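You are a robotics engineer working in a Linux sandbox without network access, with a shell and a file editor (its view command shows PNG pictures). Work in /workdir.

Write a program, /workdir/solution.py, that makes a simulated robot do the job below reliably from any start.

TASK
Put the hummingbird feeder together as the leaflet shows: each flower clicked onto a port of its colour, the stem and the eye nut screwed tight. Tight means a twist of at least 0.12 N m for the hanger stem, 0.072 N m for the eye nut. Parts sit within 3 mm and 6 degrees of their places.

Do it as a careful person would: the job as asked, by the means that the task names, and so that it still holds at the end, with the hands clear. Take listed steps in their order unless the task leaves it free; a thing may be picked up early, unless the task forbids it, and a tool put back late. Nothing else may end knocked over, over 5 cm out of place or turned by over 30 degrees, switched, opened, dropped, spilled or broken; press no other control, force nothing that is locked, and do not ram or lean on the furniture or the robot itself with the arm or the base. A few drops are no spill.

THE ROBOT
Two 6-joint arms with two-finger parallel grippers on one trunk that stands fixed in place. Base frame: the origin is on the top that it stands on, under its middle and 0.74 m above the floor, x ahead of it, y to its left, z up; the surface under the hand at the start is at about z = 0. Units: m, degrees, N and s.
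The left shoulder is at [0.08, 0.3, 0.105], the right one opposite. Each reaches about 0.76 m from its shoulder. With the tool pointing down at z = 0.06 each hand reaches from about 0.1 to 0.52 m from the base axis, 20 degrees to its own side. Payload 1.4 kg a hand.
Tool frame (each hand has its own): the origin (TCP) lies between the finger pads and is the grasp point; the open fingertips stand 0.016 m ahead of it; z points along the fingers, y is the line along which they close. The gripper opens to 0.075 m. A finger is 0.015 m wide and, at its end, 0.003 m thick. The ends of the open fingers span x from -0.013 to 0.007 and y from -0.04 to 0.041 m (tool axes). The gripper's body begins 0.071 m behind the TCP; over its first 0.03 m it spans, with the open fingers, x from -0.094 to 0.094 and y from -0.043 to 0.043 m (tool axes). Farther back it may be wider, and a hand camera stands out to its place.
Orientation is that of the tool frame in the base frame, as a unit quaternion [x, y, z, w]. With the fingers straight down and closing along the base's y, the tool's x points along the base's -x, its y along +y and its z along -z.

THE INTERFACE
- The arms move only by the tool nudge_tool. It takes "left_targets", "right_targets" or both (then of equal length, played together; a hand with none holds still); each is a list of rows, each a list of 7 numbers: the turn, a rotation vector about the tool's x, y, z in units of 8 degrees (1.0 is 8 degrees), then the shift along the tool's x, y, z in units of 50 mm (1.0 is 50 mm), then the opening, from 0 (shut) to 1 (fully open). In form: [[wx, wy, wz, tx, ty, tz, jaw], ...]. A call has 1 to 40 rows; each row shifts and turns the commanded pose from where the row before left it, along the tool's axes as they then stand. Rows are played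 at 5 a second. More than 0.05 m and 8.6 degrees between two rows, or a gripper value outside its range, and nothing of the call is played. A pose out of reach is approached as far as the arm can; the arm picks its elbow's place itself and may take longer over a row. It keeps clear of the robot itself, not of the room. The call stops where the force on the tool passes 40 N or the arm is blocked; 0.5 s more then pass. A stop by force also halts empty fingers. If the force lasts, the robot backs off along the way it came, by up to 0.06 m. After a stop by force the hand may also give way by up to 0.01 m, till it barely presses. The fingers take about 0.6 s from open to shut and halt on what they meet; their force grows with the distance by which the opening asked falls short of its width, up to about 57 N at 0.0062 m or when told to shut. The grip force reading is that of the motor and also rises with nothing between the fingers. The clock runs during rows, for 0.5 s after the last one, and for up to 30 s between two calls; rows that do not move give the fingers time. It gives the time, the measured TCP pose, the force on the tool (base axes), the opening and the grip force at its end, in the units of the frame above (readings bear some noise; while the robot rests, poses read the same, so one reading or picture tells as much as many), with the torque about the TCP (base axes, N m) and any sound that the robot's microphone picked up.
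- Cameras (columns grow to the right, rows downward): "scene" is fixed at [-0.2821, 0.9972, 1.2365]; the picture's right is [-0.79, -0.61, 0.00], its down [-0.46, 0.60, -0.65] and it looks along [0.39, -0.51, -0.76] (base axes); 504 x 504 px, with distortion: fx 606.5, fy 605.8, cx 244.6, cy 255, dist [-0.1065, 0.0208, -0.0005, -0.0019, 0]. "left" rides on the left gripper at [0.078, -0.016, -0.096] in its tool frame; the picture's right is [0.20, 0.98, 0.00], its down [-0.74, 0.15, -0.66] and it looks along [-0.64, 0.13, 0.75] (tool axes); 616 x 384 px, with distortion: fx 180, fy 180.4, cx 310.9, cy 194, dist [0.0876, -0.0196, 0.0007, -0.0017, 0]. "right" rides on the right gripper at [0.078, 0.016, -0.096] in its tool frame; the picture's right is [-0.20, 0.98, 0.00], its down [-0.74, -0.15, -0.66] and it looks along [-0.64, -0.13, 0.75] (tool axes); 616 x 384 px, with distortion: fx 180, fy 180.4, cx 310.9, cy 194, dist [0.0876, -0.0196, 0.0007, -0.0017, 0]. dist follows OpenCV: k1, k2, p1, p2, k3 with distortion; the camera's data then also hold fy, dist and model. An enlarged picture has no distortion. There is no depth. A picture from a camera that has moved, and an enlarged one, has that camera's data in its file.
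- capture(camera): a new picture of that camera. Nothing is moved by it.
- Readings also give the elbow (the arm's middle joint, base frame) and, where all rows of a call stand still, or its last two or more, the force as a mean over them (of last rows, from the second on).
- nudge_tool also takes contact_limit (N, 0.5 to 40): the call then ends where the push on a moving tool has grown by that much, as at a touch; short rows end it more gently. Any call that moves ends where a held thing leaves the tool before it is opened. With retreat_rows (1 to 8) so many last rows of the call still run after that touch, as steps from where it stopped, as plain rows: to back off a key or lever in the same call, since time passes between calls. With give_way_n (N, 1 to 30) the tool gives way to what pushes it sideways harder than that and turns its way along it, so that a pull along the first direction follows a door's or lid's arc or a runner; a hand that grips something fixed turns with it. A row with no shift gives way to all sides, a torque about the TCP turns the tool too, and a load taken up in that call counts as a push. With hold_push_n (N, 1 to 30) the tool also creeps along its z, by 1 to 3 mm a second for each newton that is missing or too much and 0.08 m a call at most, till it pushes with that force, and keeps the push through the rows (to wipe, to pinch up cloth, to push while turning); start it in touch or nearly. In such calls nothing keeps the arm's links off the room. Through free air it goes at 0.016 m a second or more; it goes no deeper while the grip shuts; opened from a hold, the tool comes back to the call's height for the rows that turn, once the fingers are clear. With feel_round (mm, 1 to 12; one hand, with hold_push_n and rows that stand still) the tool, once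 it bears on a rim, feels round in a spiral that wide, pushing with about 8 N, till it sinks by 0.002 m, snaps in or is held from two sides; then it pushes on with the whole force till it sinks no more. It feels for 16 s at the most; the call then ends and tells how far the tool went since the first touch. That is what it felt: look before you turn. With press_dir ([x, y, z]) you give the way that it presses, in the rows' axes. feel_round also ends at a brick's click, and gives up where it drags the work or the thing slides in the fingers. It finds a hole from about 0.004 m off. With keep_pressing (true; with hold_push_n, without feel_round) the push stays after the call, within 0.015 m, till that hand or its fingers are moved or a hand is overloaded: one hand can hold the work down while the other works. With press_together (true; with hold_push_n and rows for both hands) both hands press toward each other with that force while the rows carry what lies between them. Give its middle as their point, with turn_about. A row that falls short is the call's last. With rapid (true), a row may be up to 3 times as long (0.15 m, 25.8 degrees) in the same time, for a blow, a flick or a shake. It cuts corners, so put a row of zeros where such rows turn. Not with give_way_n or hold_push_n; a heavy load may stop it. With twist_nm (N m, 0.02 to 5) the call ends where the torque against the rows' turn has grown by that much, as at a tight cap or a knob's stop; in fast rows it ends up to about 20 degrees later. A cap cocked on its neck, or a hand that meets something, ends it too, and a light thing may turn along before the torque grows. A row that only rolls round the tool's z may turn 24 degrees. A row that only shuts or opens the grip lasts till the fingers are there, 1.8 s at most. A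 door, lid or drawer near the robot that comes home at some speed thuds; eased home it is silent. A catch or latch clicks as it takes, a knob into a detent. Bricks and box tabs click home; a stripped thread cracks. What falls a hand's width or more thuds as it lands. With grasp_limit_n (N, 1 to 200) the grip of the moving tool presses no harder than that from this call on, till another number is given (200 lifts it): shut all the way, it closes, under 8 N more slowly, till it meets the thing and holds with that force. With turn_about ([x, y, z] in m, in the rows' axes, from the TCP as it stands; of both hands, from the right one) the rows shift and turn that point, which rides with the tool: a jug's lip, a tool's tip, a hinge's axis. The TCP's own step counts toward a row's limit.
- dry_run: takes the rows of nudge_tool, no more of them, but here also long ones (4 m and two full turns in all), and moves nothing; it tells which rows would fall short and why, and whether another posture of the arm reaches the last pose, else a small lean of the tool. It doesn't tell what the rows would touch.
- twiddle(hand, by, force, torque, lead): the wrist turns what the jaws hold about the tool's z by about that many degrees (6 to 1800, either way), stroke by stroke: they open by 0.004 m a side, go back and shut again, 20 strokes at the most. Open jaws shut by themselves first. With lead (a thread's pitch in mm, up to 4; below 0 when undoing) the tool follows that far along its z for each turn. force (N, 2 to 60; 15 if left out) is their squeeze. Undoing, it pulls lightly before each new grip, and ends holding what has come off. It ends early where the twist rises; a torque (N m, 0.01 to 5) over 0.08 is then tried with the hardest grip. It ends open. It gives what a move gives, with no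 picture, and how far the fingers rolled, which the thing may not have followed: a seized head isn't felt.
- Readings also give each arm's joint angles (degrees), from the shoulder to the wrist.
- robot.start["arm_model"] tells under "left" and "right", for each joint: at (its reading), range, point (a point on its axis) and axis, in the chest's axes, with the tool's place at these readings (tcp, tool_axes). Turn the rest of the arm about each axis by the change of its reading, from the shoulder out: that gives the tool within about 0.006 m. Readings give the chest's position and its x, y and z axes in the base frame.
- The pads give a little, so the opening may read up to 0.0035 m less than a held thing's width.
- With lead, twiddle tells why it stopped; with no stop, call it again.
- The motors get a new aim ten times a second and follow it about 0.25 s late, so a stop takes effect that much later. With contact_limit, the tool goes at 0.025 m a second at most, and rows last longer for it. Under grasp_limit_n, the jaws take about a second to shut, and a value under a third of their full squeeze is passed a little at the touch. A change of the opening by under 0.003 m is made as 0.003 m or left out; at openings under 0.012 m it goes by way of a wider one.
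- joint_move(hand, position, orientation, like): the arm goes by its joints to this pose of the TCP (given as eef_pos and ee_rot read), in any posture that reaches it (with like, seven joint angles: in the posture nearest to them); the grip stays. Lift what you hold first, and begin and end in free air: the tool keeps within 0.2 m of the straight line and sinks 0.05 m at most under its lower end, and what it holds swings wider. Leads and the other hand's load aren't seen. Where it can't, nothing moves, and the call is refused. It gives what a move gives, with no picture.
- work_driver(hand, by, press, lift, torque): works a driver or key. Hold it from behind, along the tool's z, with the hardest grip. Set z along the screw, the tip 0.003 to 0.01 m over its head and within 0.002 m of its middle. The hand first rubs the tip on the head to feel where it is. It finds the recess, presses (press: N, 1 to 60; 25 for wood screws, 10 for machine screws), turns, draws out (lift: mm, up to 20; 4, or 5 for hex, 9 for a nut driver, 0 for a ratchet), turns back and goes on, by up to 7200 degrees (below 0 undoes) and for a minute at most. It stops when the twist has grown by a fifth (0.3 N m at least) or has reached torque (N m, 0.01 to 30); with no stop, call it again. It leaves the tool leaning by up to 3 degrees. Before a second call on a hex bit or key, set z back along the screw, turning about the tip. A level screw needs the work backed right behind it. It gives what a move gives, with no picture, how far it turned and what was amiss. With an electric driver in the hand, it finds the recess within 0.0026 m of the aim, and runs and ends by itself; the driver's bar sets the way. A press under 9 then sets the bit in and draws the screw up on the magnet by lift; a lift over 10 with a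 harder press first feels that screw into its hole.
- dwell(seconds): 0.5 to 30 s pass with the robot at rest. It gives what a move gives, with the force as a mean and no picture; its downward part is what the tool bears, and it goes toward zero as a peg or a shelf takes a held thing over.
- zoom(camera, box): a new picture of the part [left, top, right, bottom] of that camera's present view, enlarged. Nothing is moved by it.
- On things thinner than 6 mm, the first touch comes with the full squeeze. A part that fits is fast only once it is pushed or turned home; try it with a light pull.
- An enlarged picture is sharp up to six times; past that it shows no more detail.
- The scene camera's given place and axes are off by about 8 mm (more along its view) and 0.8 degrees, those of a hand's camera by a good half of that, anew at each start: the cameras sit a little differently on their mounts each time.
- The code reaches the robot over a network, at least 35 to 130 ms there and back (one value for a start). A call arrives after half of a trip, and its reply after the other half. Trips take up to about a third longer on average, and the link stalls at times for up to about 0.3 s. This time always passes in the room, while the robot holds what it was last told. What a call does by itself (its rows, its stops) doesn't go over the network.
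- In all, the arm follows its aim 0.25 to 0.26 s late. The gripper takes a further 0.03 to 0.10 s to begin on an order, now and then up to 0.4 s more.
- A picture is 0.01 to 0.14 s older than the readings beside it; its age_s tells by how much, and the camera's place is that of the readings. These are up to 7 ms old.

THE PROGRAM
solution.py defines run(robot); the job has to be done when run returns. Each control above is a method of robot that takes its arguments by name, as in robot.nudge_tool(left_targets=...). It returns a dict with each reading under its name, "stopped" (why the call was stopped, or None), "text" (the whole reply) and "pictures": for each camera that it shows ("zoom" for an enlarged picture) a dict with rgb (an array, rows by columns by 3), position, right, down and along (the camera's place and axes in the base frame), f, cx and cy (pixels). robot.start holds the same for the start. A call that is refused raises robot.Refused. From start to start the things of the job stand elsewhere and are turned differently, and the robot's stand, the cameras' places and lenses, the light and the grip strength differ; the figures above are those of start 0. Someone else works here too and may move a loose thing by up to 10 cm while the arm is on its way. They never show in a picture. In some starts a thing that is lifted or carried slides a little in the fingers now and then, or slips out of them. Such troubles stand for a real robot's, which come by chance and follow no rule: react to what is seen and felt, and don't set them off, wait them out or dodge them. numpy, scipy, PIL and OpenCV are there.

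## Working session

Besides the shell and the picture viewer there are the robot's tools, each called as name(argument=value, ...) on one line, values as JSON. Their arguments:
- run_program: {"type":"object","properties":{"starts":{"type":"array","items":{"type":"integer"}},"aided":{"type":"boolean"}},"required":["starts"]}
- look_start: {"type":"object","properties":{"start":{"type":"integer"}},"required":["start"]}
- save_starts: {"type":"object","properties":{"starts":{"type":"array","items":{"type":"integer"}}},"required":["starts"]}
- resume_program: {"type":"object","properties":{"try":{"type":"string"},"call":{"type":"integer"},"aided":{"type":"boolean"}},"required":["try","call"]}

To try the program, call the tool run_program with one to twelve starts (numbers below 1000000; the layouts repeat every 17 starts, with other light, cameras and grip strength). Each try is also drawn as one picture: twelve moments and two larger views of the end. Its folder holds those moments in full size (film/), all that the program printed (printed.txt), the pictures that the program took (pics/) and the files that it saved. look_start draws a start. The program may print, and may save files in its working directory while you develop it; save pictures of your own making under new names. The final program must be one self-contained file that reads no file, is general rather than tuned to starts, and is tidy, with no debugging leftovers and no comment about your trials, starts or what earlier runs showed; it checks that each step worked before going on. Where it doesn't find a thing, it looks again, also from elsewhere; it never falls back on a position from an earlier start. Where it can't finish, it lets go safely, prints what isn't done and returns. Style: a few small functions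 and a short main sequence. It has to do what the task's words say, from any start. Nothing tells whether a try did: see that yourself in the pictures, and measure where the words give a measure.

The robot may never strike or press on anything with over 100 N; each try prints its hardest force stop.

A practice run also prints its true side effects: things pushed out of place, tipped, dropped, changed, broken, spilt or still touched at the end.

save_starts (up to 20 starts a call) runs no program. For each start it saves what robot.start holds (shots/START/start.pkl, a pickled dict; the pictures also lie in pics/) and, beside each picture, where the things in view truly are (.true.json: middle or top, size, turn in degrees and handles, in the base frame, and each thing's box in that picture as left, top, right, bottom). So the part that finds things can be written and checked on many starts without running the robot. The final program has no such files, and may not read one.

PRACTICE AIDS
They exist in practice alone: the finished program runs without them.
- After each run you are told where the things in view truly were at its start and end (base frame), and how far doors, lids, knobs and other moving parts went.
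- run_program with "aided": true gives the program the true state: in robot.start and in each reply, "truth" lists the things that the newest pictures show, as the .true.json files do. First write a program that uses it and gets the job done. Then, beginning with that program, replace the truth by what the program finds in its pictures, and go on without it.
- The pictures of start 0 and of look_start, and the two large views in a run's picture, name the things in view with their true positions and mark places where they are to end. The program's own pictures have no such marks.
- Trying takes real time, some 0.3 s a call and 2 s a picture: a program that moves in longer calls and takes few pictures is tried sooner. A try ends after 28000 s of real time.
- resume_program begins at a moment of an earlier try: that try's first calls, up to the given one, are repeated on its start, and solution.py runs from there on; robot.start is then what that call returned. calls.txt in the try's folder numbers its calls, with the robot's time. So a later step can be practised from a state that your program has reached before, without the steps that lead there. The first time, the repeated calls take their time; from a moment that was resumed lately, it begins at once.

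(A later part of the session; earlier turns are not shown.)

```bash
cd /workdir/dev; cat p3_vision.py p3b_cal.py
```

```text
# -------------------------------------------------------------------- vision

# How far a part may be from where it is expected: shift and turn along its x, y and z.
ROUGHLY = (0.02, 0.02, 0.015, 0.06, 0.06, 0.5)
ON_TABLE = (0.02, 0.02, 0.003, 0.015, 0.015, 0.5)
SHADES = {"red": lambda r, g, b: r - g, "green": lambda r, g, b: g - r, "yellow": lambda r, g, b: np.minimum(r, g) - b,
          "white": lambda r, g, b: np.minimum(r, g), "black": lambda r, g, b: -np.maximum(np.maximum(r, g), b)}


class Picture:
    """An undistorted picture with the pose of its camera, and the arm and posture it was taken from."""

    def __init__(self, data, camera, hand=None, q=None):
        self.rgb, self.camera, self.hand, self.q = data["rgb"], camera, hand, q
        self.f, self.centre = data["f"], np.array([data["cx"], data["cy"]])
        self.size = np.array(self.rgb.shape[1::-1])
        self.dark = self.shade("black") > -65
        self.screen = np.zeros(self.dark.shape, np.uint8)  # where the hand, or what it holds, hides the view

    def shade(self, colour):
        """How much of a colour each pixel has."""
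        return SHADES[colour](*np.float32(cv2.split(self.rgb)))

    def hide(self, pieces, T):
        self.screen = self.screen | silhouette(self, pieces, T)[2]

    def pixels(self, points):
        P = apply(inv(self.camera), points)
        return P[..., :2] / np.maximum(P[..., 2:], 0.01) * self.f + self.centre

    def ray(self, pixel):
        return unit(self.camera[:3, :3] @ np.r_[(pixel - self.centre) / self.f, 1])

    def inside(self, pixels, border=3):
        return ((pixels > border) & (pixels < self.size - 1 - border)).all(-1)


def sample(image, pixels, order=1):
    return map_coordinates(image, [pixels[..., 1], pixels[..., 0]], order=order, mode="nearest")


def silhouette(picture, pieces, T):
    """The pieces' corners in space, the two ends of each side of their outlines, and the mask that they cover."""
    points = apply(T, np.vstack(pieces))
    pixels = picture.pixels(points).astype(np.float32)
    mask, sides, first = np.zeros(picture.dark.shape, np.uint8), [], 0
    for piece in pieces:
        hull = first + cv2.convexHull(pixels[first:first + len(piece)], returnPoints=False)[:, 0]
        cv2.fillConvexPoly(mask, np.int32(pixels[hull] * 16), 1, shift=4)
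        sides.append([hull, np.r_[hull[1:], hull[0]]])
        first += len(piece)
    return points, np.hstack(sides), mask


def outline(picture, pieces, T, screen):
    """Points along the part of the pieces' outline that is in view, its outward normals, and the screen with the pieces added."""
    points, (a, b), mask = silhouette(picture, pieces, T)
    side = picture.pixels(points[b]) - picture.pixels(points[a])
    length = np.linalg.norm(side, axis=1) + 1e-9
    run = np.cumsum(length)
    along = np.arange(0.5, run[-1], np.clip(run[-1] / 150, 1.5, 6))
    k = np.searchsorted(run, along)
    points = points[b[k]] + (points[a[k]] - points[b[k]]) * ((run[k] - along) / length[k])[:, None]
    normals = side[k, ::-1] * (1, -1) / length[k, None]
    beside = picture.pixels(points) + 2 * normals
    keep = picture.inside(beside) & (sample(mask | screen, beside, 0) == 0)
    return points[keep], normals[keep], mask | screen


def edge_offsets(picture, colour, pixels, normals, reach):
    """How far along each normal the colour ends, and whether it clearly does; NaN where a finger is in the way."""
    steps = np.arange(-reach - 2, reach + 2.1, 0.5)
    profile = sample(picture.shade(colour), pixels[:, None] + normals[:, None] * steps[:, None])
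    fall = -2 * gaussian_filter1d(profile, 2, axis=1, order=1)
    k = 2 + np.argmax((fall * np.exp(-0.5 * (steps / reach) ** 2))[:, 2:-2], axis=1)
    before, peak, after = (fall[np.arange(len(k)), k + d] for d in (-1, 0, 1))
    offsets = steps[k] + 0.25 * np.clip((before - after) / np.minimum(before - 2 * peak + after, -1e-6), -2, 2)
    if colour != "black":
        hidden = sample(picture.dark, pixels + normals * (offsets[:, None] + 3), 0) | sample(picture.dark, pixels - normals, 0)
        offsets[hidden] = np.nan
    return offsets, peak > 4


def fit(picture, shape, guess, spread, doubt=0.008):
    """Pull a shape onto its edges in the picture, from a guess that is off by up to doubt.
    Gives the pose, its covariance and the share of the outline that lies on an edge."""
    T, axes = guess, block_diag(guess[:3, :3], guess[:3, :3], 1)
    prior = axes * np.r_[spread, 0.3] ** -2 @ axes.T
    reach = np.clip(doubt * picture.f / np.linalg.norm(T[:3, 3] - picture.camera[:3, 3]), 3, 40)
    for reach in np.geomspace(reach, 2.5, 6):
        slopes, offsets, clear, screen = [], [], [], picture.screen
        for colour, pieces in reversed(shape):
            points, normals, screen = outline(picture, pieces, T, screen)
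            if not colour:
                continue
            offset, strong = edge_offsets(picture, colour, picture.pixels(points), normals, reach)
            P = apply(inv(picture.camera), points)
            push = np.c_[normals, -(normals * P[:, :2]).sum(1) / P[:, 2]] * picture.f / P[:, 2:] @ picture.camera[:3, :3].T
            slopes.append(np.c_[push, np.cross(points - T[:3, 3], push), np.ones(len(P))])
            offsets.append(offset)
            clear.append(strong)
        slopes, offsets, clear = np.vstack(slopes), np.hstack(offsets), np.hstack(clear)
        shown = ~np.isnan(offsets)
        J, y = slopes[shown & clear], offsets[shown & clear]
        drift, step = np.r_[pose_error(T, guess), 0], np.zeros(7)
        for scale in np.geomspace(reach, reach / 4, 4):
            weight = 1 / (1 + ((y - J @ step) / scale) ** 2) / (scale ** 2 * max(0.5, len(y) / 150))
            information = J.T * weight @ J + prior
            step = np.linalg.solve(information, J.T * weight @ y - prior @ drift)
        T = nudged(T, step[:6])
    return T, inv(information)[:6, :6], (abs(y - J @ step) < 0.6 + picture.f / 600).sum() / max(shown.sum(), 15)


def best_turn(picture, kind, guess):
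    """The turn about z and the small shift that put most of a part's colours where the picture has them."""
    shifts = np.mgrid[-2:3, -2:3, :1].reshape(3, -1).T * (3.5 if kind.period == 360 else 2) * MM
    turns = rot(2, np.arange(-kind.period / 2, kind.period / 2, min(kind.period / 12, 10)) * DEG)
    poses = guess @ pose(shifts, turns[:, None].repeat(len(shifts), 1)).reshape(-1, 4, 4)
    score = 0
    for colour, pieces in (entry for entry in kind.shape if entry[0]):
        marks = np.vstack([0.3 * p.mean(0) + 0.7 * p[::1 + sum(map(len, pieces)) // 60] for p in pieces])
        score = score + sample(picture.shade(colour), picture.pixels(apply(poses, marks)), 0).mean(1)
    return poses[np.argmax(score)]


def match(picture, kind, guess, spread, doubt=0.008):
    """Fit a part whose turn about z is not known."""
    if 0 < kind.period < 360:
        guess = fit(picture, kind.shape[:1], guess, spread, doubt)[0]
    if kind.period:
        guess, doubt = best_turn(picture, kind, guess), 0.004
    return fit(picture, kind.shape, guess, spread, doubt)


def centre_on_dot(picture, guess, doubt):
    """Shift a flower in its own plane to where its black middle shows; its outline is easily lost in shadows."""
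    poses = guess @ np.array([pose((x, y, 0)) for x, y in itertools.product(np.arange(-doubt, doubt, 0.0006), repeat=2)])
    middle, ring = (sample(picture.shade("black"), picture.pixels(apply(poses, circle(radius, 11, n=8)))) for radius in (0.8, 3.5))
    contrast = middle.min(1) - ring.max(1)
    T, covariance, score = fit(picture, YELLOW.shape[1:], poses[contrast.argmax()], (0.001, 0.001, 1e-5, 1e-4, 1e-4, 1e-4), 0.001)
    return T, covariance, score * (contrast.max() > 20)


def patch_votes(picture, kind, grid, cell):
    """For each cell of a grid on the table, how clearly a patch like the part stands out there from plain surroundings."""
    colour, height, inner, outer, least = kind.patch
    points = grid + UP * height * MM
    pixels = picture.pixels(points).astype(np.float32)
    valid = picture.inside(pixels) & (unit(picture.camera[:3, 3] - points)[..., 2] > 0.4)
    robot = cv2.remap(np.uint8(picture.dark), pixels, None, cv2.INTER_NEAREST)
    if colour == "black":
        robot = cv2.morphologyEx(robot, cv2.MORPH_OPEN, np.ones((11, 11)))
    shade, valid = cv2.remap(picture.shade(colour), pixels, None, cv2.INTER_LINEAR), np.float32(valid & (robot == 0))
    n = int((outer + 20) * MM / cell)
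    radius = np.hypot(*np.mgrid[-n:n + 1, -n:n + 1]) * cell / MM

    def means(zone, *images):
        share, *sums = (cv2.filter2D(valid * image, -1, np.float32(zone / zone.sum())) for image in (1, *images))
        return [np.where(share > 0.5, total / np.maximum(share, 0.1), np.nan) for total in sums]

    around_it, square = means((radius > outer + 7) & (radius < outer + 20), shade, shade ** 2)
    contrast = means((radius >= inner) & (radius <= outer), shade)[0] - around_it
    return np.nan_to_num(contrast / (abs(contrast) + least + 2 * np.sqrt(abs(square - around_it ** 2))) - 0.15)


def patches(pictures, kind, centre, reach, most):
    """The places within reach of centre where the pictures best agree on a patch like the part."""
    outer = kind.patch[3] * MM
    cell = max(0.003, outer / 14)
    margin = int((outer + 0.02) / cell)
    x, y = (np.arange(-n, n + 1) * cell for n in np.int32(np.full(2, reach) / cell) + margin)
    grid = np.dstack(np.meshgrid(centre[0] + x, centre[1] + y, 0))
    inner = np.s_[margin:-margin, margin:-margin]
    votes, grid, found = sum(patch_votes(picture, kind, grid, cell) for picture in pictures)[inner], grid[inner], []
    while len(found) < most and votes.max() > 0:
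        found.append(grid[np.unravel_index(votes.argmax(), votes.shape)])
        votes[np.linalg.norm(grid - found[-1], axis=-1) < outer + 0.015] = 0
    return found


def stands_alone(picture, kind, T):
    """Whether what was fitted has the part's hue and lies on a plain surface."""
    mask = silhouette(picture, kind.shape[0][1], T)[2]
    width = max(2, int(0.004 * picture.f / np.linalg.norm(T[:3, 3] - picture.camera[:3, 3])))
    near, far = (cv2.dilate(mask, np.ones((3, 3)), iterations=k * width) for k in (1, 3))
    band = picture.rgb[(far > near) & ~picture.dark]
    if len(band) < 10 or not mask.any():
        return False
    plain = np.ptp(band, axis=1) < 0.25 * band.max(1)
    if plain.mean() < 0.5:
        return False
    r, g, b = np.median(picture.rgb[(mask > 0) & (~picture.dark | (kind is SEAL))], axis=0) / np.median(band[plain], axis=0)
    return {"yellow": 0.86 < g / r < 1.05 if kind is YELLOW else 0.65 < g / r < 0.89, "red": g < 0.6 * r, "green": g > 1.3 * r,
            "white": min(r, g, b) > 0.85, "black": max(r, g, b) < 0.5}[kind.patch[0]]


def detect(picture, kind, centre, reach, most, spread=ON_TABLE):
    """Pose, covariance and score of each likely part of a kind within reach of centre."""
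    fits = [match(picture, kind, pose(place), spread) for place in patches([picture], kind, centre, reach, most)]
    return [(T, covariance, score) for T, covariance, score in fits
            if score > 0.55 and abs(T[2, 3]) < 3 * spread[2] and stands_alone(picture, kind, T)]


LEAFLET_SLOPE = np.arctan2(0.143, 0.265)
LEAFLET_PRINT = {"red": [(150, 58), (150, 128), (50, 120), (-52, 35), (-52, 120), (-150, 120), (-52, 232), (-150, 218), (48, 27)],
                 "green": [(150, 24), (-50, 65), (-148, 155), (-138, 52), (-165, 52)]}


def find_leaflet(pictures):
    """The pose of the middle of the leaflet's front edge, from the red and green of its drawings."""
    tries = np.mgrid[0.34:0.7:0.015, -0.5:0.7:0.012, -0.35:0.36:0.07].reshape(3, -1).T
    for finer in (0.3, 0.1, 0):
        poses, score = pose(tries * (1, 1, 0), rot(2, tries[:, 2])), 0
        for colour, marks in LEAFLET_PRINT.items():
            points = apply(poses, np.insert(marks, 0, 0, axis=1) * MM @ rot(1, LEAFLET_SLOPE).T)
            for picture in pictures:
                pixels = picture.pixels(points)
                score = score + (np.clip(sample(picture.shade(colour), pixels, 0), 0, 50) * picture.inside(pixels)).sum(1)
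        tries = tries[np.argmax(score)] + np.mgrid[-5:6, -5:6, -5:6].reshape(3, -1).T * finer * np.array([0.015, 0.012, 0.07])
    return poses[np.argmax(score)]


# --------------------------------------------------------------- calibration
# Per arm: six joint offsets, then the shift and turn of its base, then those of its camera.

USUAL_ERRORS = np.r_[np.zeros(10), -0.9 * DEG, np.zeros(7)]
ERROR_SPREAD = np.r_[np.array([0.5, 0.5, 0.8, 2.5, 1.2, 2]) * DEG, np.array([10, 3, 3]) * MM, np.array([0.2, 0.25, 0.05]) * DEG,
                     np.full(3, 5 * MM), np.full(3, 0.35 * DEG)]
FINGERTIPS = np.array([[6.1, -39, 13.7], [6.1, 39, 13.7]]) * MM


def true_stand(hand, errors):
    return nudged(pose(arm_base(hand)), errors[6:12]) @ pose(-arm_base(hand))


def true_tool(hand, errors, q):
    return true_stand(hand, errors) @ forward(hand, q + errors[:6])


def camera_mount(hand, errors):
    right, along = unit([0.2025 * SIDE[hand], 0.9793, 0]), unit([-0.6423, 0.1324 * SIDE[hand], 0.755])
    axes = Rotation.from_matrix(np.c_[right, np.cross(along, right), along]).as_matrix()
    return nudged(pose([0.078, -0.0162 * SIDE[hand], -0.0965], axes), errors[12:])


class Sighting(NamedTuple):
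    hand: str
    q: np.ndarray
    seen: np.ndarray  # the part's pose in the camera's frame
    weight: np.ndarray  # turns its errors of place and tilt into standard deviations


def sighting(picture, T, covariance):
    floor = np.diag(np.r_[[1 * MM] * 3, [0.3 * DEG] * 2] ** 2)
    return Sighting(picture.hand, picture.q, inv(picture.camera) @ T, inv(np.linalg.cholesky(covariance[:5, :5] + floor)))


def calibrate(groups, tips):
    """The arms' errors that make all sightings of each part (a group) agree on one upright pose on the table."""
    index = np.repeat(np.arange(len(groups)), [len(group) for group in groups])
    hands, q, seen, weight = map(np.array, zip(*itertools.chain(*groups)))

    def unpack(x):
        return dict(zip(SIDE, USUAL_ERRORS + ERROR_SPREAD * x.reshape(2, -1)))

    def poses(errors):
        T = np.zeros_like(seen)
        for hand, e in errors.items():
            T[hands == hand] = true_tool(hand, e, q[hands == hand]) @ camera_mount(hand, e) @ seen[hands == hand]
        return T

    def misfit(x):
        errors = unpack(x[:36])
        T = poses(errors)
        off = np.c_[T[:, :2, 3] - x[36:].reshape(-1, 2)[index] / 100, T[:, 2, 3], -T[:, 1, 2], T[:, 0, 2]]
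        off = (weight @ off[..., None])[..., 0]
        size = (off ** 2).sum(1, keepdims=True) / 10 + 1e-9
        tip_off = [(unit(apply(inv(camera_mount(hand, errors[hand])), FINGERTIPS)) - rays).ravel() / 0.001 for hand, rays in tips.items()]
        return np.hstack([(off * np.sqrt(np.log1p(size) / size)).ravel(), *tip_off, x[:36]])

    T = poses(unpack(np.zeros(36)))
    x = np.r_[np.zeros(36), np.ravel([np.median(T[index == k, :2, 3], axis=0) * 100 for k in range(len(groups))])]
    x = least_squares(misfit, x, max_nfev=40, ftol=1e-4).x
    return unpack(x[:36]), x[36:].reshape(-1, 2) / 100


def fingertip_rays(pictures):
    """The directions of the open fingers' two tips, from pictures of them before different backgrounds."""
    picture, rays = pictures[0], []
    light = np.max([-p.shade("black") for p in pictures], axis=0)
    dark = light < np.dot(np.percentile(light, (3, 50)), (0.6, 0.4))
    _, labels, stats, _ = cv2.connectedComponentsWithStats(cv2.morphologyEx(np.uint8(dark), cv2.MORPH_OPEN, np.ones((3, 3))))
    for finger in sorted(1 + np.argsort(stats[1:, cv2.CC_STAT_AREA])[-2:], key=lambda k: stats[k, cv2.CC_STAT_LEFT]):
        end = np.argwhere(labels == finger)[:int(picture.f ** 2 / 4000), ::-1]
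        rays.append(np.r_[(end.mean(0) - picture.centre) / picture.f, 1])
    return unit(rays)
```

```bash
cd /workdir/dev; cat p4_motion.py p5_scene.py
```

```text
# -------------------------------------------------------------------- motion

FULL_OPENING = 0.075
STIFFNESS = np.array([80, 85, 80, 10, 10, 10])  # N m per radian


def friction(q):
    """How far each joint trails its aim; the shoulder's share grows with its load."""
    return np.array([0.34, max(0.55, 0.85 + np.sin(q[1])), 0.86, 0.74, 0.62, 0.62]) * DEG


def yielding(hand, q, force):
    """How far the joints give when the tool pushes with a force."""
    T = forward(hand, q)
    return pose_error(forward(hand, q + np.eye(6) * 1e-5), T)[:, :3] @ force / 1e-5 / STIFFNESS


class Failed(Exception):
    """A step did not work out."""


class Arm:
    """One arm: its readings, corrected by its calibration, and its moves by postures."""

    def __init__(self, robot, hand):
        self.robot, self.hand, self.errors = robot, hand, USUAL_ERRORS
        self.read(robot.start)
        self.aim, self.way, self.load, self.opening = self.q, np.zeros(6), np.zeros(6), FULL_OPENING
        self.held, self.grip, self.held_width = None, None, 0.0  # the part in the fingers, its pose in the tool's frame and its width

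    def read(self, reply):
        self.reply, self.width = reply, reply[self.hand + "_width"]
        axes = Rotation.from_quat(reply[self.hand + "_ee_rot"]).as_matrix()
        self.q = inverse(self.hand, pose(reply[self.hand + "_eef_pos"], axes), stretch=1)

    def tool(self, q=None):
        return true_tool(self.hand, self.errors, self.q if q is None else q)

    def camera(self, q=None):
        return self.tool(q) @ camera_mount(self.hand, self.errors)

    def joints(self, T):
        return inverse(self.hand, inv(true_stand(self.hand, self.errors)) @ T) - self.errors[:6]

    def rows(self, postures, pushes):
        """Rows that lead each joint by as much as it trails, and by as much as it gives under a downward push."""
        rest, rows = self.q, []
        for q, push in zip(postures, np.broadcast_to(pushes, len(postures))):
            moving, load = (abs(q - rest) > 0.1 * DEG) | ((q - rest) * self.way > 0.01 * DEG), yielding(self.hand, q, -UP * push)
            self.way, rest = np.where(moving, np.sign(q - rest), self.way), np.where(moving, q, rest)
            aim, self.load = np.where(moving, q + friction(q) * self.way, self.aim - self.load) + load, load
            step, self.aim = inv(forward(self.hand, self.aim)) @ forward(self.hand, aim), aim
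            rows.append(np.r_[turn_vector(step[:3, :3]) / (8 * DEG), step[:3, 3] / 0.05, self.opening / FULL_OPENING].tolist())
        return rows

    def photo(self, points=None, margin=0.0):
        """A picture of the whole view, or one enlarged to show the points with a margin round them."""
        centre = half = np.array([308.0, 192.0])
        if points is not None:
            P = np.vstack([apply(inv(self.camera()), points) + offset for offset in np.r_[np.eye(3), -np.eye(3)] * margin])
            pixels = 190 * P[:, :2] / np.maximum(P[:, 2:], 0.01)
            shown = (abs(pixels) < 1.1 * centre).all(1)
            pixels = centre + pixels[shown | ~shown.any()]
            half = half * np.clip((np.ptp(pixels, axis=0) / 2 / half).max(), 1 / 5, 1)
            centre = np.clip((pixels.min(0) + pixels.max(0)) / 2, half, 2 * centre - half)
        data = self.robot.zoom(camera=self.hand, box=np.r_[centre - half, centre + half].round().tolist())["pictures"]["zoom"]
        picture = Picture(data, self.camera(), self.hand, self.q)
        picture.hide(hand_shape(self.width), self.tool())
        return picture


def play(moves, touching=False, push=0.0, **options):
    """Run postures, given as lists of one length by arm, and note where the arms got to."""
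    robot = next(iter(moves)).robot
    reply = robot.nudge_tool(**{arm.hand + "_targets": arm.rows(postures, push) for arm, postures in moves.items()}, **options)
    cut_short = bool(reply["stopped"]) or "out of reach" in reply["text"]
    for arm in moves:
        before = arm.q
        arm.read(reply)
        if cut_short or not touching:
            slid = cut_short | ((arm.q - before) * arm.way > 0.15 * DEG)
            lag = friction(arm.q)
            arm.aim, arm.load = arm.q + np.where(slid, lag * arm.way, np.clip(arm.aim - arm.q, -lag, lag)), np.zeros(6)
        if arm.held and arm.opening == 0 and arm.width < 0.4 * arm.held_width:
            part, arm.held = arm.held, None
            part.pose, part.lost = pose(arm.tool()[:3, 3] * (1, 1, 0)), True
            raise Failed("the %s slipped out of the fingers" % part.kind.name)
    return reply


def paced(hand, corners, speed):
    """Postures at one row's distance along straight lines between joint postures, slowing toward the end."""
    path = np.vstack([np.linspace(a, b, 12) for a, b in zip(corners, corners[1:])])
    T = forward(hand, path)
    steps = pose_error(T[1:], T[:-1])
    rows = np.maximum(np.linalg.norm(steps[:, :3], axis=1) / 0.05, np.linalg.norm(steps[:, 3:], axis=1) / (11 * DEG)) / speed
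    run = np.r_[0, np.cumsum(rows + 1e-9)]
    left = np.r_[0, 0.15, 0.5, np.arange(1.1, run[-1], 1)]
    return np.array([np.interp(run[-1] - left[left < run[-1]][::-1], run, joint) for joint in path.T]).T


def sweep(routes, speed=1.0, touching=False):
    """Move arms together through their routes' postures."""
    paths = {arm: paced(arm.hand, [arm.q, *route], speed) for arm, route in routes.items()}
    n = max(map(len, paths.values())) + 1
    for first in range(0, n, 40):
        rows = np.arange(first, min(first + 40, n))
        reply = play({arm: path[np.minimum(rows, len(path) - 1)] for arm, path in paths.items()}, touching, rapid=True)
        if reply["stopped"]:
            break
    return reply


def between(A, B, n):
    """n poses on the straight way from A to B."""
    return [nudged(A, pose_error(B, A) * k / n) for k in range(1, n + 1)]


def slide(arm, T, speed=0.3, touching=False):
    """Move the tool along a straight line."""
    route = [arm.joints(P) for P in between(arm.tool(), T, 4)]
    if joint_margin(route) < -2.5:
        raise Failed("out of the %s arm's reach" % arm.hand)
    return sweep({arm: route}, speed, touching)


def creep(arm, T, point, touching=False):
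    """Bring a point of the tool's frame to its place for the pose T with no joint turning back, since that is never exact."""
    weights, now = np.array([1, 1, 1, 0.02, 0.02, 0.005]), arm.tool() @ pose(point)
    slopes = pose_error(arm.tool(arm.q + np.diag(arm.way) * 1e-4) @ pose(point), now) / 1e-4
    steps = nnls((slopes * weights).T, pose_error(T @ pose(point), now) * weights)[0]
    return sweep({arm: [arm.q + steps * arm.way]}, 0.15, touching)


def press(arm, start, end):
    """Change the downward push of a resting tool, in N."""
    pushes = np.r_[np.linspace(start, end, 2 + int(abs(end - start) / 4)), end]
    return play({arm: [arm.q] * len(pushes)}, True, pushes, rapid=True)


def set_jaws(arm, opening, **options):
    arm.opening = min(opening, FULL_OPENING)
    return play({arm: [arm.q]}, True, **options)


# ----------------------------------------------------------------- clearance

# The place and enclosing cylinders of the trunk's foot and of each arm's, and the two ends of the trunk's pole.
FEET = [(np.zeros(3), [(53, 0, 45), (42, 0, 75), (32, 0, 125)])] + [(arm_base(hand), [(37, 0, 70), (50, 70, 135)]) for hand in SIDE]
POLE = np.array([[0.01, 0, 0.1], [-0.17, 0, 0.56]])


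def hand_spheres(hand, opening):
    """Spheres (x, y, z, radius) in the tool's frame that enclose the hand; the two fingertips come first."""
    y = opening / 2 / MM
    finger = [(0, y + 2, 11, 5), (-3, y + 4, -4, 10), (-8, y + 8, -25, 15), (-10, y + 12, -52, 19), (-40, y + 12, -54, 19),
              (-75, y + 10, -66, 16), (-44, 30, -82, 33)]
    body = [(-44, 0, -120, 35), (-44, 0, -170, 55), (40, -8 * SIDE[hand], -110, 13), (85, -17 * SIDE[hand], -104, 22)]
    return np.array([(a, side * b, c, r) for a, b, c, r in finger for side in (1, -1)] + body) * MM


def arm_spheres(arm, q, opening, carried=()):
    """Centres and radii of spheres round the hand, what it carries and the forearm, for a stack of postures."""
    _, elbow, knuckle, wrist, _ = skeleton(arm.hand, q)
    spheres = np.vstack([hand_spheres(arm.hand, opening), *carried])
    links = [elbow + (knuckle - elbow) * share for share in np.linspace(0, 1, 5)] + [wrist]
    return np.hstack([apply(arm.tool(q), spheres[:, :3]), np.stack(links, 1)]), np.r_[spheres[:, 3], [0.045] * len(links)]


def part_spheres(kind, grip):
    rims = [circle(radius, z, n=6 + int(radius / 5)) for radius, *ends in kind.body for z in ends]
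    return [np.insert(apply(grip, rim), 3, 0, axis=1) for rim in rims]


def gap_to_rod(points, a, b, radius):
    share = np.clip(((points - a) * (b - a)).sum(-1) / ((b - a) ** 2).sum(-1), 0, 1)
    return np.linalg.norm(points - a - share[..., None] * (b - a), axis=-1) - radius


def clearance(scene, arm, q, opening, carried=(), ignore=(), other_posture=None):
    """For each posture, the least gap to the things, the robot itself and, but for the fingers' ends, the table."""
    q = np.atleast_2d(q)
    points, radii = arm_spheres(arm, q, opening, carried)
    shoulder, elbow = (joint[:, None] for joint in skeleton(arm.hand, q)[:2])
    gaps = [gap_to_rod(points, *POLE, 0.03), points[..., 2] + 0.02 * (radii < 0.012),
            np.where(np.arange(len(radii)) < len(radii) - 6, gap_to_rod(points, shoulder, elbow, 0.038), 1)]
    other = scene.other(arm)
    other_posture = other.q if other_posture is None else other_posture
    centres, sizes = arm_spheres(other, other_posture[None], other.opening)
    gaps.append((np.linalg.norm(points[:, :, None] - centres[0, 6:], axis=-1) - sizes[6:]).min(-1) - 0.02)
    gaps.append(gap_to_rod(points, *skeleton(other.hand, other_posture)[:2], 0.05))
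    x, y, z = np.moveaxis(apply(inv(scene.leaflet), points), -1, 0)
    gaps.append(np.max([z * np.sin(LEAFLET_SLOPE) - x * np.cos(LEAFLET_SLOPE), abs(y) - 0.215, z - 0.27, x - 0.2], axis=0))
    for place, body in FEET + [(part.place, part.kind.body) for part in scene.parts if part not in ignore and part is not arm.held]:
        x, y, z = np.moveaxis(points - place, -1, 0)
        for radius, bottom, top in np.array(body) * MM:
            gaps.append(np.hypot(np.maximum(np.hypot(x, y) - radius, 0), np.maximum(np.maximum(bottom - z, z - top), 0)))
    return (np.min(gaps, axis=0) - radii).min(1)


def travel(scene, arm, goal, speed=1.0):
    """Go to a posture by the shortest of many routes that keeps well clear of everything."""
    carried = part_spheres(arm.held.kind, arm.grip) if arm.held else ()
    ends = clearance(scene, arm, [arm.q, goal], arm.opening, carried)

    def shortfall(route):
        path = paced(arm.hand, [arm.q, *route], 0.4)
        tips = arm.tool(path)[:, :3, 3]
        wanted = np.min([ends[k] - 0.002 + 0.25 * np.linalg.norm(tips - arm.tool(q)[:3, 3], axis=1) for k, q in enumerate((arm.q, goal))], axis=0)
        return (np.minimum(wanted, 0.025) - clearance(scene, arm, path, arm.opening, carried)).max(initial=0)

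    random, routes = np.random.default_rng(0), [[goal]]
    for size in np.linspace(0.03, 1, 150):
        rise = size * (np.array([0, -25, -12, 10, 0, 0]) + random.normal(size=(2, 6)) * (12, 15, 15, 20, 8, 30)) * DEG
        share = np.sort(random.random(2) * 2 - 0.5).clip(0, 1)[:, None]
        routes.append([*np.clip(arm.q + (goal - arm.q) * share + rise, JOINT_LOW, JOINT_HIGH), goal])
    best = np.inf, None
    for route in routes:
        best = min(best, (shortfall(route), route), key=first)
        if best[0] <= 0:
            break
    if best[0] > 0.015:
        raise Failed("no free way for the %s arm" % arm.hand)
    return sweep({arm: best[1]}, speed)


def parked(arm):
    return np.array([45 * SIDE[arm.hand], -10, 8, -10, 0, 0]) * DEG


def park(scene, arm):
    if abs(arm.q - parked(arm)).max() > 5 * DEG:
        travel(scene, arm, parked(arm))


def awkwardness(scene, arm, T, opening, rise=0.04, carried=(), ignore=()):
    """How badly a tool pose, and the way down to it, suit an arm; infinite where they cannot be had."""
    q = np.array([arm.joints(lifted(T, height)) for height in (0, rise)])
    margin, lean = joint_margin(q), slant(-T[:3, 2]) / DEG
    if margin < 0 or lean > 88:
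        return np.inf
    gap = clearance(scene, arm, q, opening, carried, ignore, parked(scene.other(arm))).min()
    return np.inf if gap < -0.002 else (max(0, 0.02 - gap) * 250 + max(0, 9 - margin) / 4 + lean / 15
                                        + (q[0, 5] / (70 * DEG)) ** 2 + max(0, -15 - q[0, 2] / DEG) / 8)


# --------------------------------------------------------------------- scene


class Part:
    def __init__(self, kind, T, lost=False):
        self.kind, self.pose, self.lost = kind, T, lost
        self.source = T  # where it was last picked up

    @property
    def place(self):
        return self.pose[:3, 3]

    @property
    def radius(self):
        return max(self.kind.body)[0] * MM

    def corners(self):
        return apply(self.pose, np.vstack(pieces_of(self.kind.shape)))


def apart(a, b):
    return np.linalg.norm(np.asarray(a)[:2] - np.asarray(b)[:2])


def look_out(azimuth, roll=0):
    """A posture high over the table with the tool pointing down."""
    return np.array([azimuth, 0, 0, -6, 0, roll]) * DEG


class Scene:
    """The two arms and what they have seen."""

    def __init__(self, robot):
        self.parts, self.leaflet, self.feeder = [], None, None
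        self.filled = []  # the numbers of the ports that bear a flower
        self.left, self.right = self.arms = Arm(robot, "left"), Arm(robot, "right")

    def other(self, arm):
        return self.right if arm is self.left else self.left

    def of(self, kind):
        return [part for part in self.parts if part.kind is kind]

    def calibrate(self, groups, tips, pictures):
        errors, places = calibrate(groups, tips)
        for arm in self.arms:
            arm.errors = errors[arm.hand]
            for picture in pictures:
                if picture.hand == arm.hand:
                    picture.camera = arm.camera(picture.q)
        return places

    def room(self, places, among):
        """How far places on the table lie from the robot's feet, the leaflet and the given parts."""
        x, y, _ = np.transpose(apply(inv(self.leaflet), places))
        places = np.asarray(places)[..., :2]
        gaps = [np.maximum(-0.005 - x, abs(y) - 0.215), np.linalg.norm(places, axis=-1) - 0.06,
                (abs(abs(places) - (0.06, 0.3)) - (0.04, 0.105)).max(-1)]
        return np.min(gaps + [np.linalg.norm(places - part.place[:2], axis=-1) - part.radius for part in among], axis=0)

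    def has_room_for(self, kind, place, among):
        """Whether a part could lie there."""
        return self.room(place, []) > 0 and all(apart(place, part.place) > 0.85 * (part.radius + max(kind.body)[0] * MM) for part in among)


def gather(scene, pictures, kinds, known=(), spread=ON_TABLE):
    """The parts of the given kinds that the pictures show best, each with its sightings."""
    found = {}
    for kind, wanted in itertools.groupby(kinds):
        count, candidates = len(list(wanted)), []
        places = [place for place in patches(pictures, kind, (0.3, 0), (0.45, 0.88), 30) if scene.has_room_for(kind, place, [*known, *found])]
        for place in places[:count + 3]:
            views = sorted((p for p in pictures if p.inside(p.pixels(place))), key=lambda p: apart(p.camera[:3, 3], place))
            seen = [(score, T, sighting(picture, T, covariance)) for picture in views[:9]
                    for T, covariance, score in detect(picture, kind, place, 4 * spread[2], 1, spread)]
            if sum(entry[0] - 0.6 for entry in seen) > 0.25:
                candidates.append(sorted(seen, key=lambda entry: -entry[0]))
        for seen in sorted(candidates, key=lambda seen: -sum(entry[0] - 0.6 for entry in seen))[:count]:
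            T = seen[0][1]
            found[Part(kind, pose(T[:3, 3] * (1, 1, 0), rot(2, heading(T[:, 0]))))] = [entry[2] for entry in seen]
    return found


def look_round(scene, azimuths, pictures, tips):
    rolls = [-90, 0, 90]
    for pair in azimuths:
        for roll in rolls:
            sweep({arm: [look_out(azimuth, roll)] for arm, azimuth in zip(scene.arms, pair)}, 1.2)
            for arm in scene.arms:
                pictures.append(arm.photo())
                if roll == 0:
                    tips[arm.hand].append(arm.photo(apply(arm.tool(), FINGERTIPS), 0.018))
        rolls.reverse()


def survey(scene):
    """Look over the table with both hands, calibrate the arms on what they see, and note where everything lies."""
    sweep({arm: [arm.q + np.array([0, -9, -3, 2, 0, 0]) * DEG, look_out(arm.q[0] / DEG), look_out(0)] for arm in scene.arms})
    pictures, tips = [], {"left": [], "right": []}
    for azimuths in ([(-55, -55), (0, 0), (55, 55)], [(100, 28), (28, -28), (-28, -100)]):
        look_round(scene, azimuths, pictures, tips)
        rays = {hand: fingertip_rays(tips[hand][-3:]) for hand in tips}
        scene.leaflet = find_leaflet(pictures)
        scene.calibrate(gather(scene, pictures, LARGE, spread=ROUGHLY).values(), rays, pictures)
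        scene.leaflet = find_leaflet(pictures)
        found = gather(scene, pictures, KIT)
        for part, place in zip(found, scene.calibrate(found.values(), rays, pictures)):
            part.pose[:2, 3] = place
        scene.parts = list(found)
        if len(found) == len(KIT):
            break
    for kind in KIT:
        if len(scene.of(kind)) < KIT.count(kind):
            scene.parts.append(Part(kind, pose(), lost=True))
    scene.feeder = scene.of(BASIN)[0]


def search(scene, part):
    """Find a part again: look from several sides at where it was, then farther and farther away."""
    others = [other for other in scene.parts if other is not part and not other.lost]
    grid = np.mgrid[0.08:0.6:0.16, -0.72:0.8:0.16, :1].reshape(3, -1).T
    spots = [part.place * (1, 1, 0)] * 3 + sorted(grid, key=lambda spot: apart(spot, part.place))
    top = max(top for _, _, top in part.kind.body) * MM
    for k, spot in enumerate(spots):
        views = []
        for arm, yaw, lean, distance in itertools.product(scene.arms, range(-90, 91, 30), (0, 16, 32, 48), (0.15, 0.11, 0.07)):
            R = tool_axes(bearing(arm.hand, spot) + yaw * DEG, lean * DEG)
            T = pose(spot + UP * top - distance * R[:, 2], R)
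            views.append((awkwardness(scene, arm, T, FULL_OPENING, 0) + abs(yaw - (0, 60, -60)[k % 3]) / 15 - 50 * distance, arm, T))
        cost, arm, T = min(views, key=first)
        if cost == np.inf:
            continue
        park(scene, scene.other(arm))
        arm.opening = FULL_OPENING
        travel(scene, arm, arm.joints(T))
        for T, _, _ in sorted(detect(arm.photo(), part.kind, spot, 0.14, 5), key=lambda entry: -entry[2]):
            if scene.has_room_for(part.kind, T[:3, 3], others):
                part.pose, part.lost = pose(T[:3, 3], rot(2, heading(T[:, 0]))), False
                return
    raise Failed("the %s cannot be found" % part.kind.name)
```

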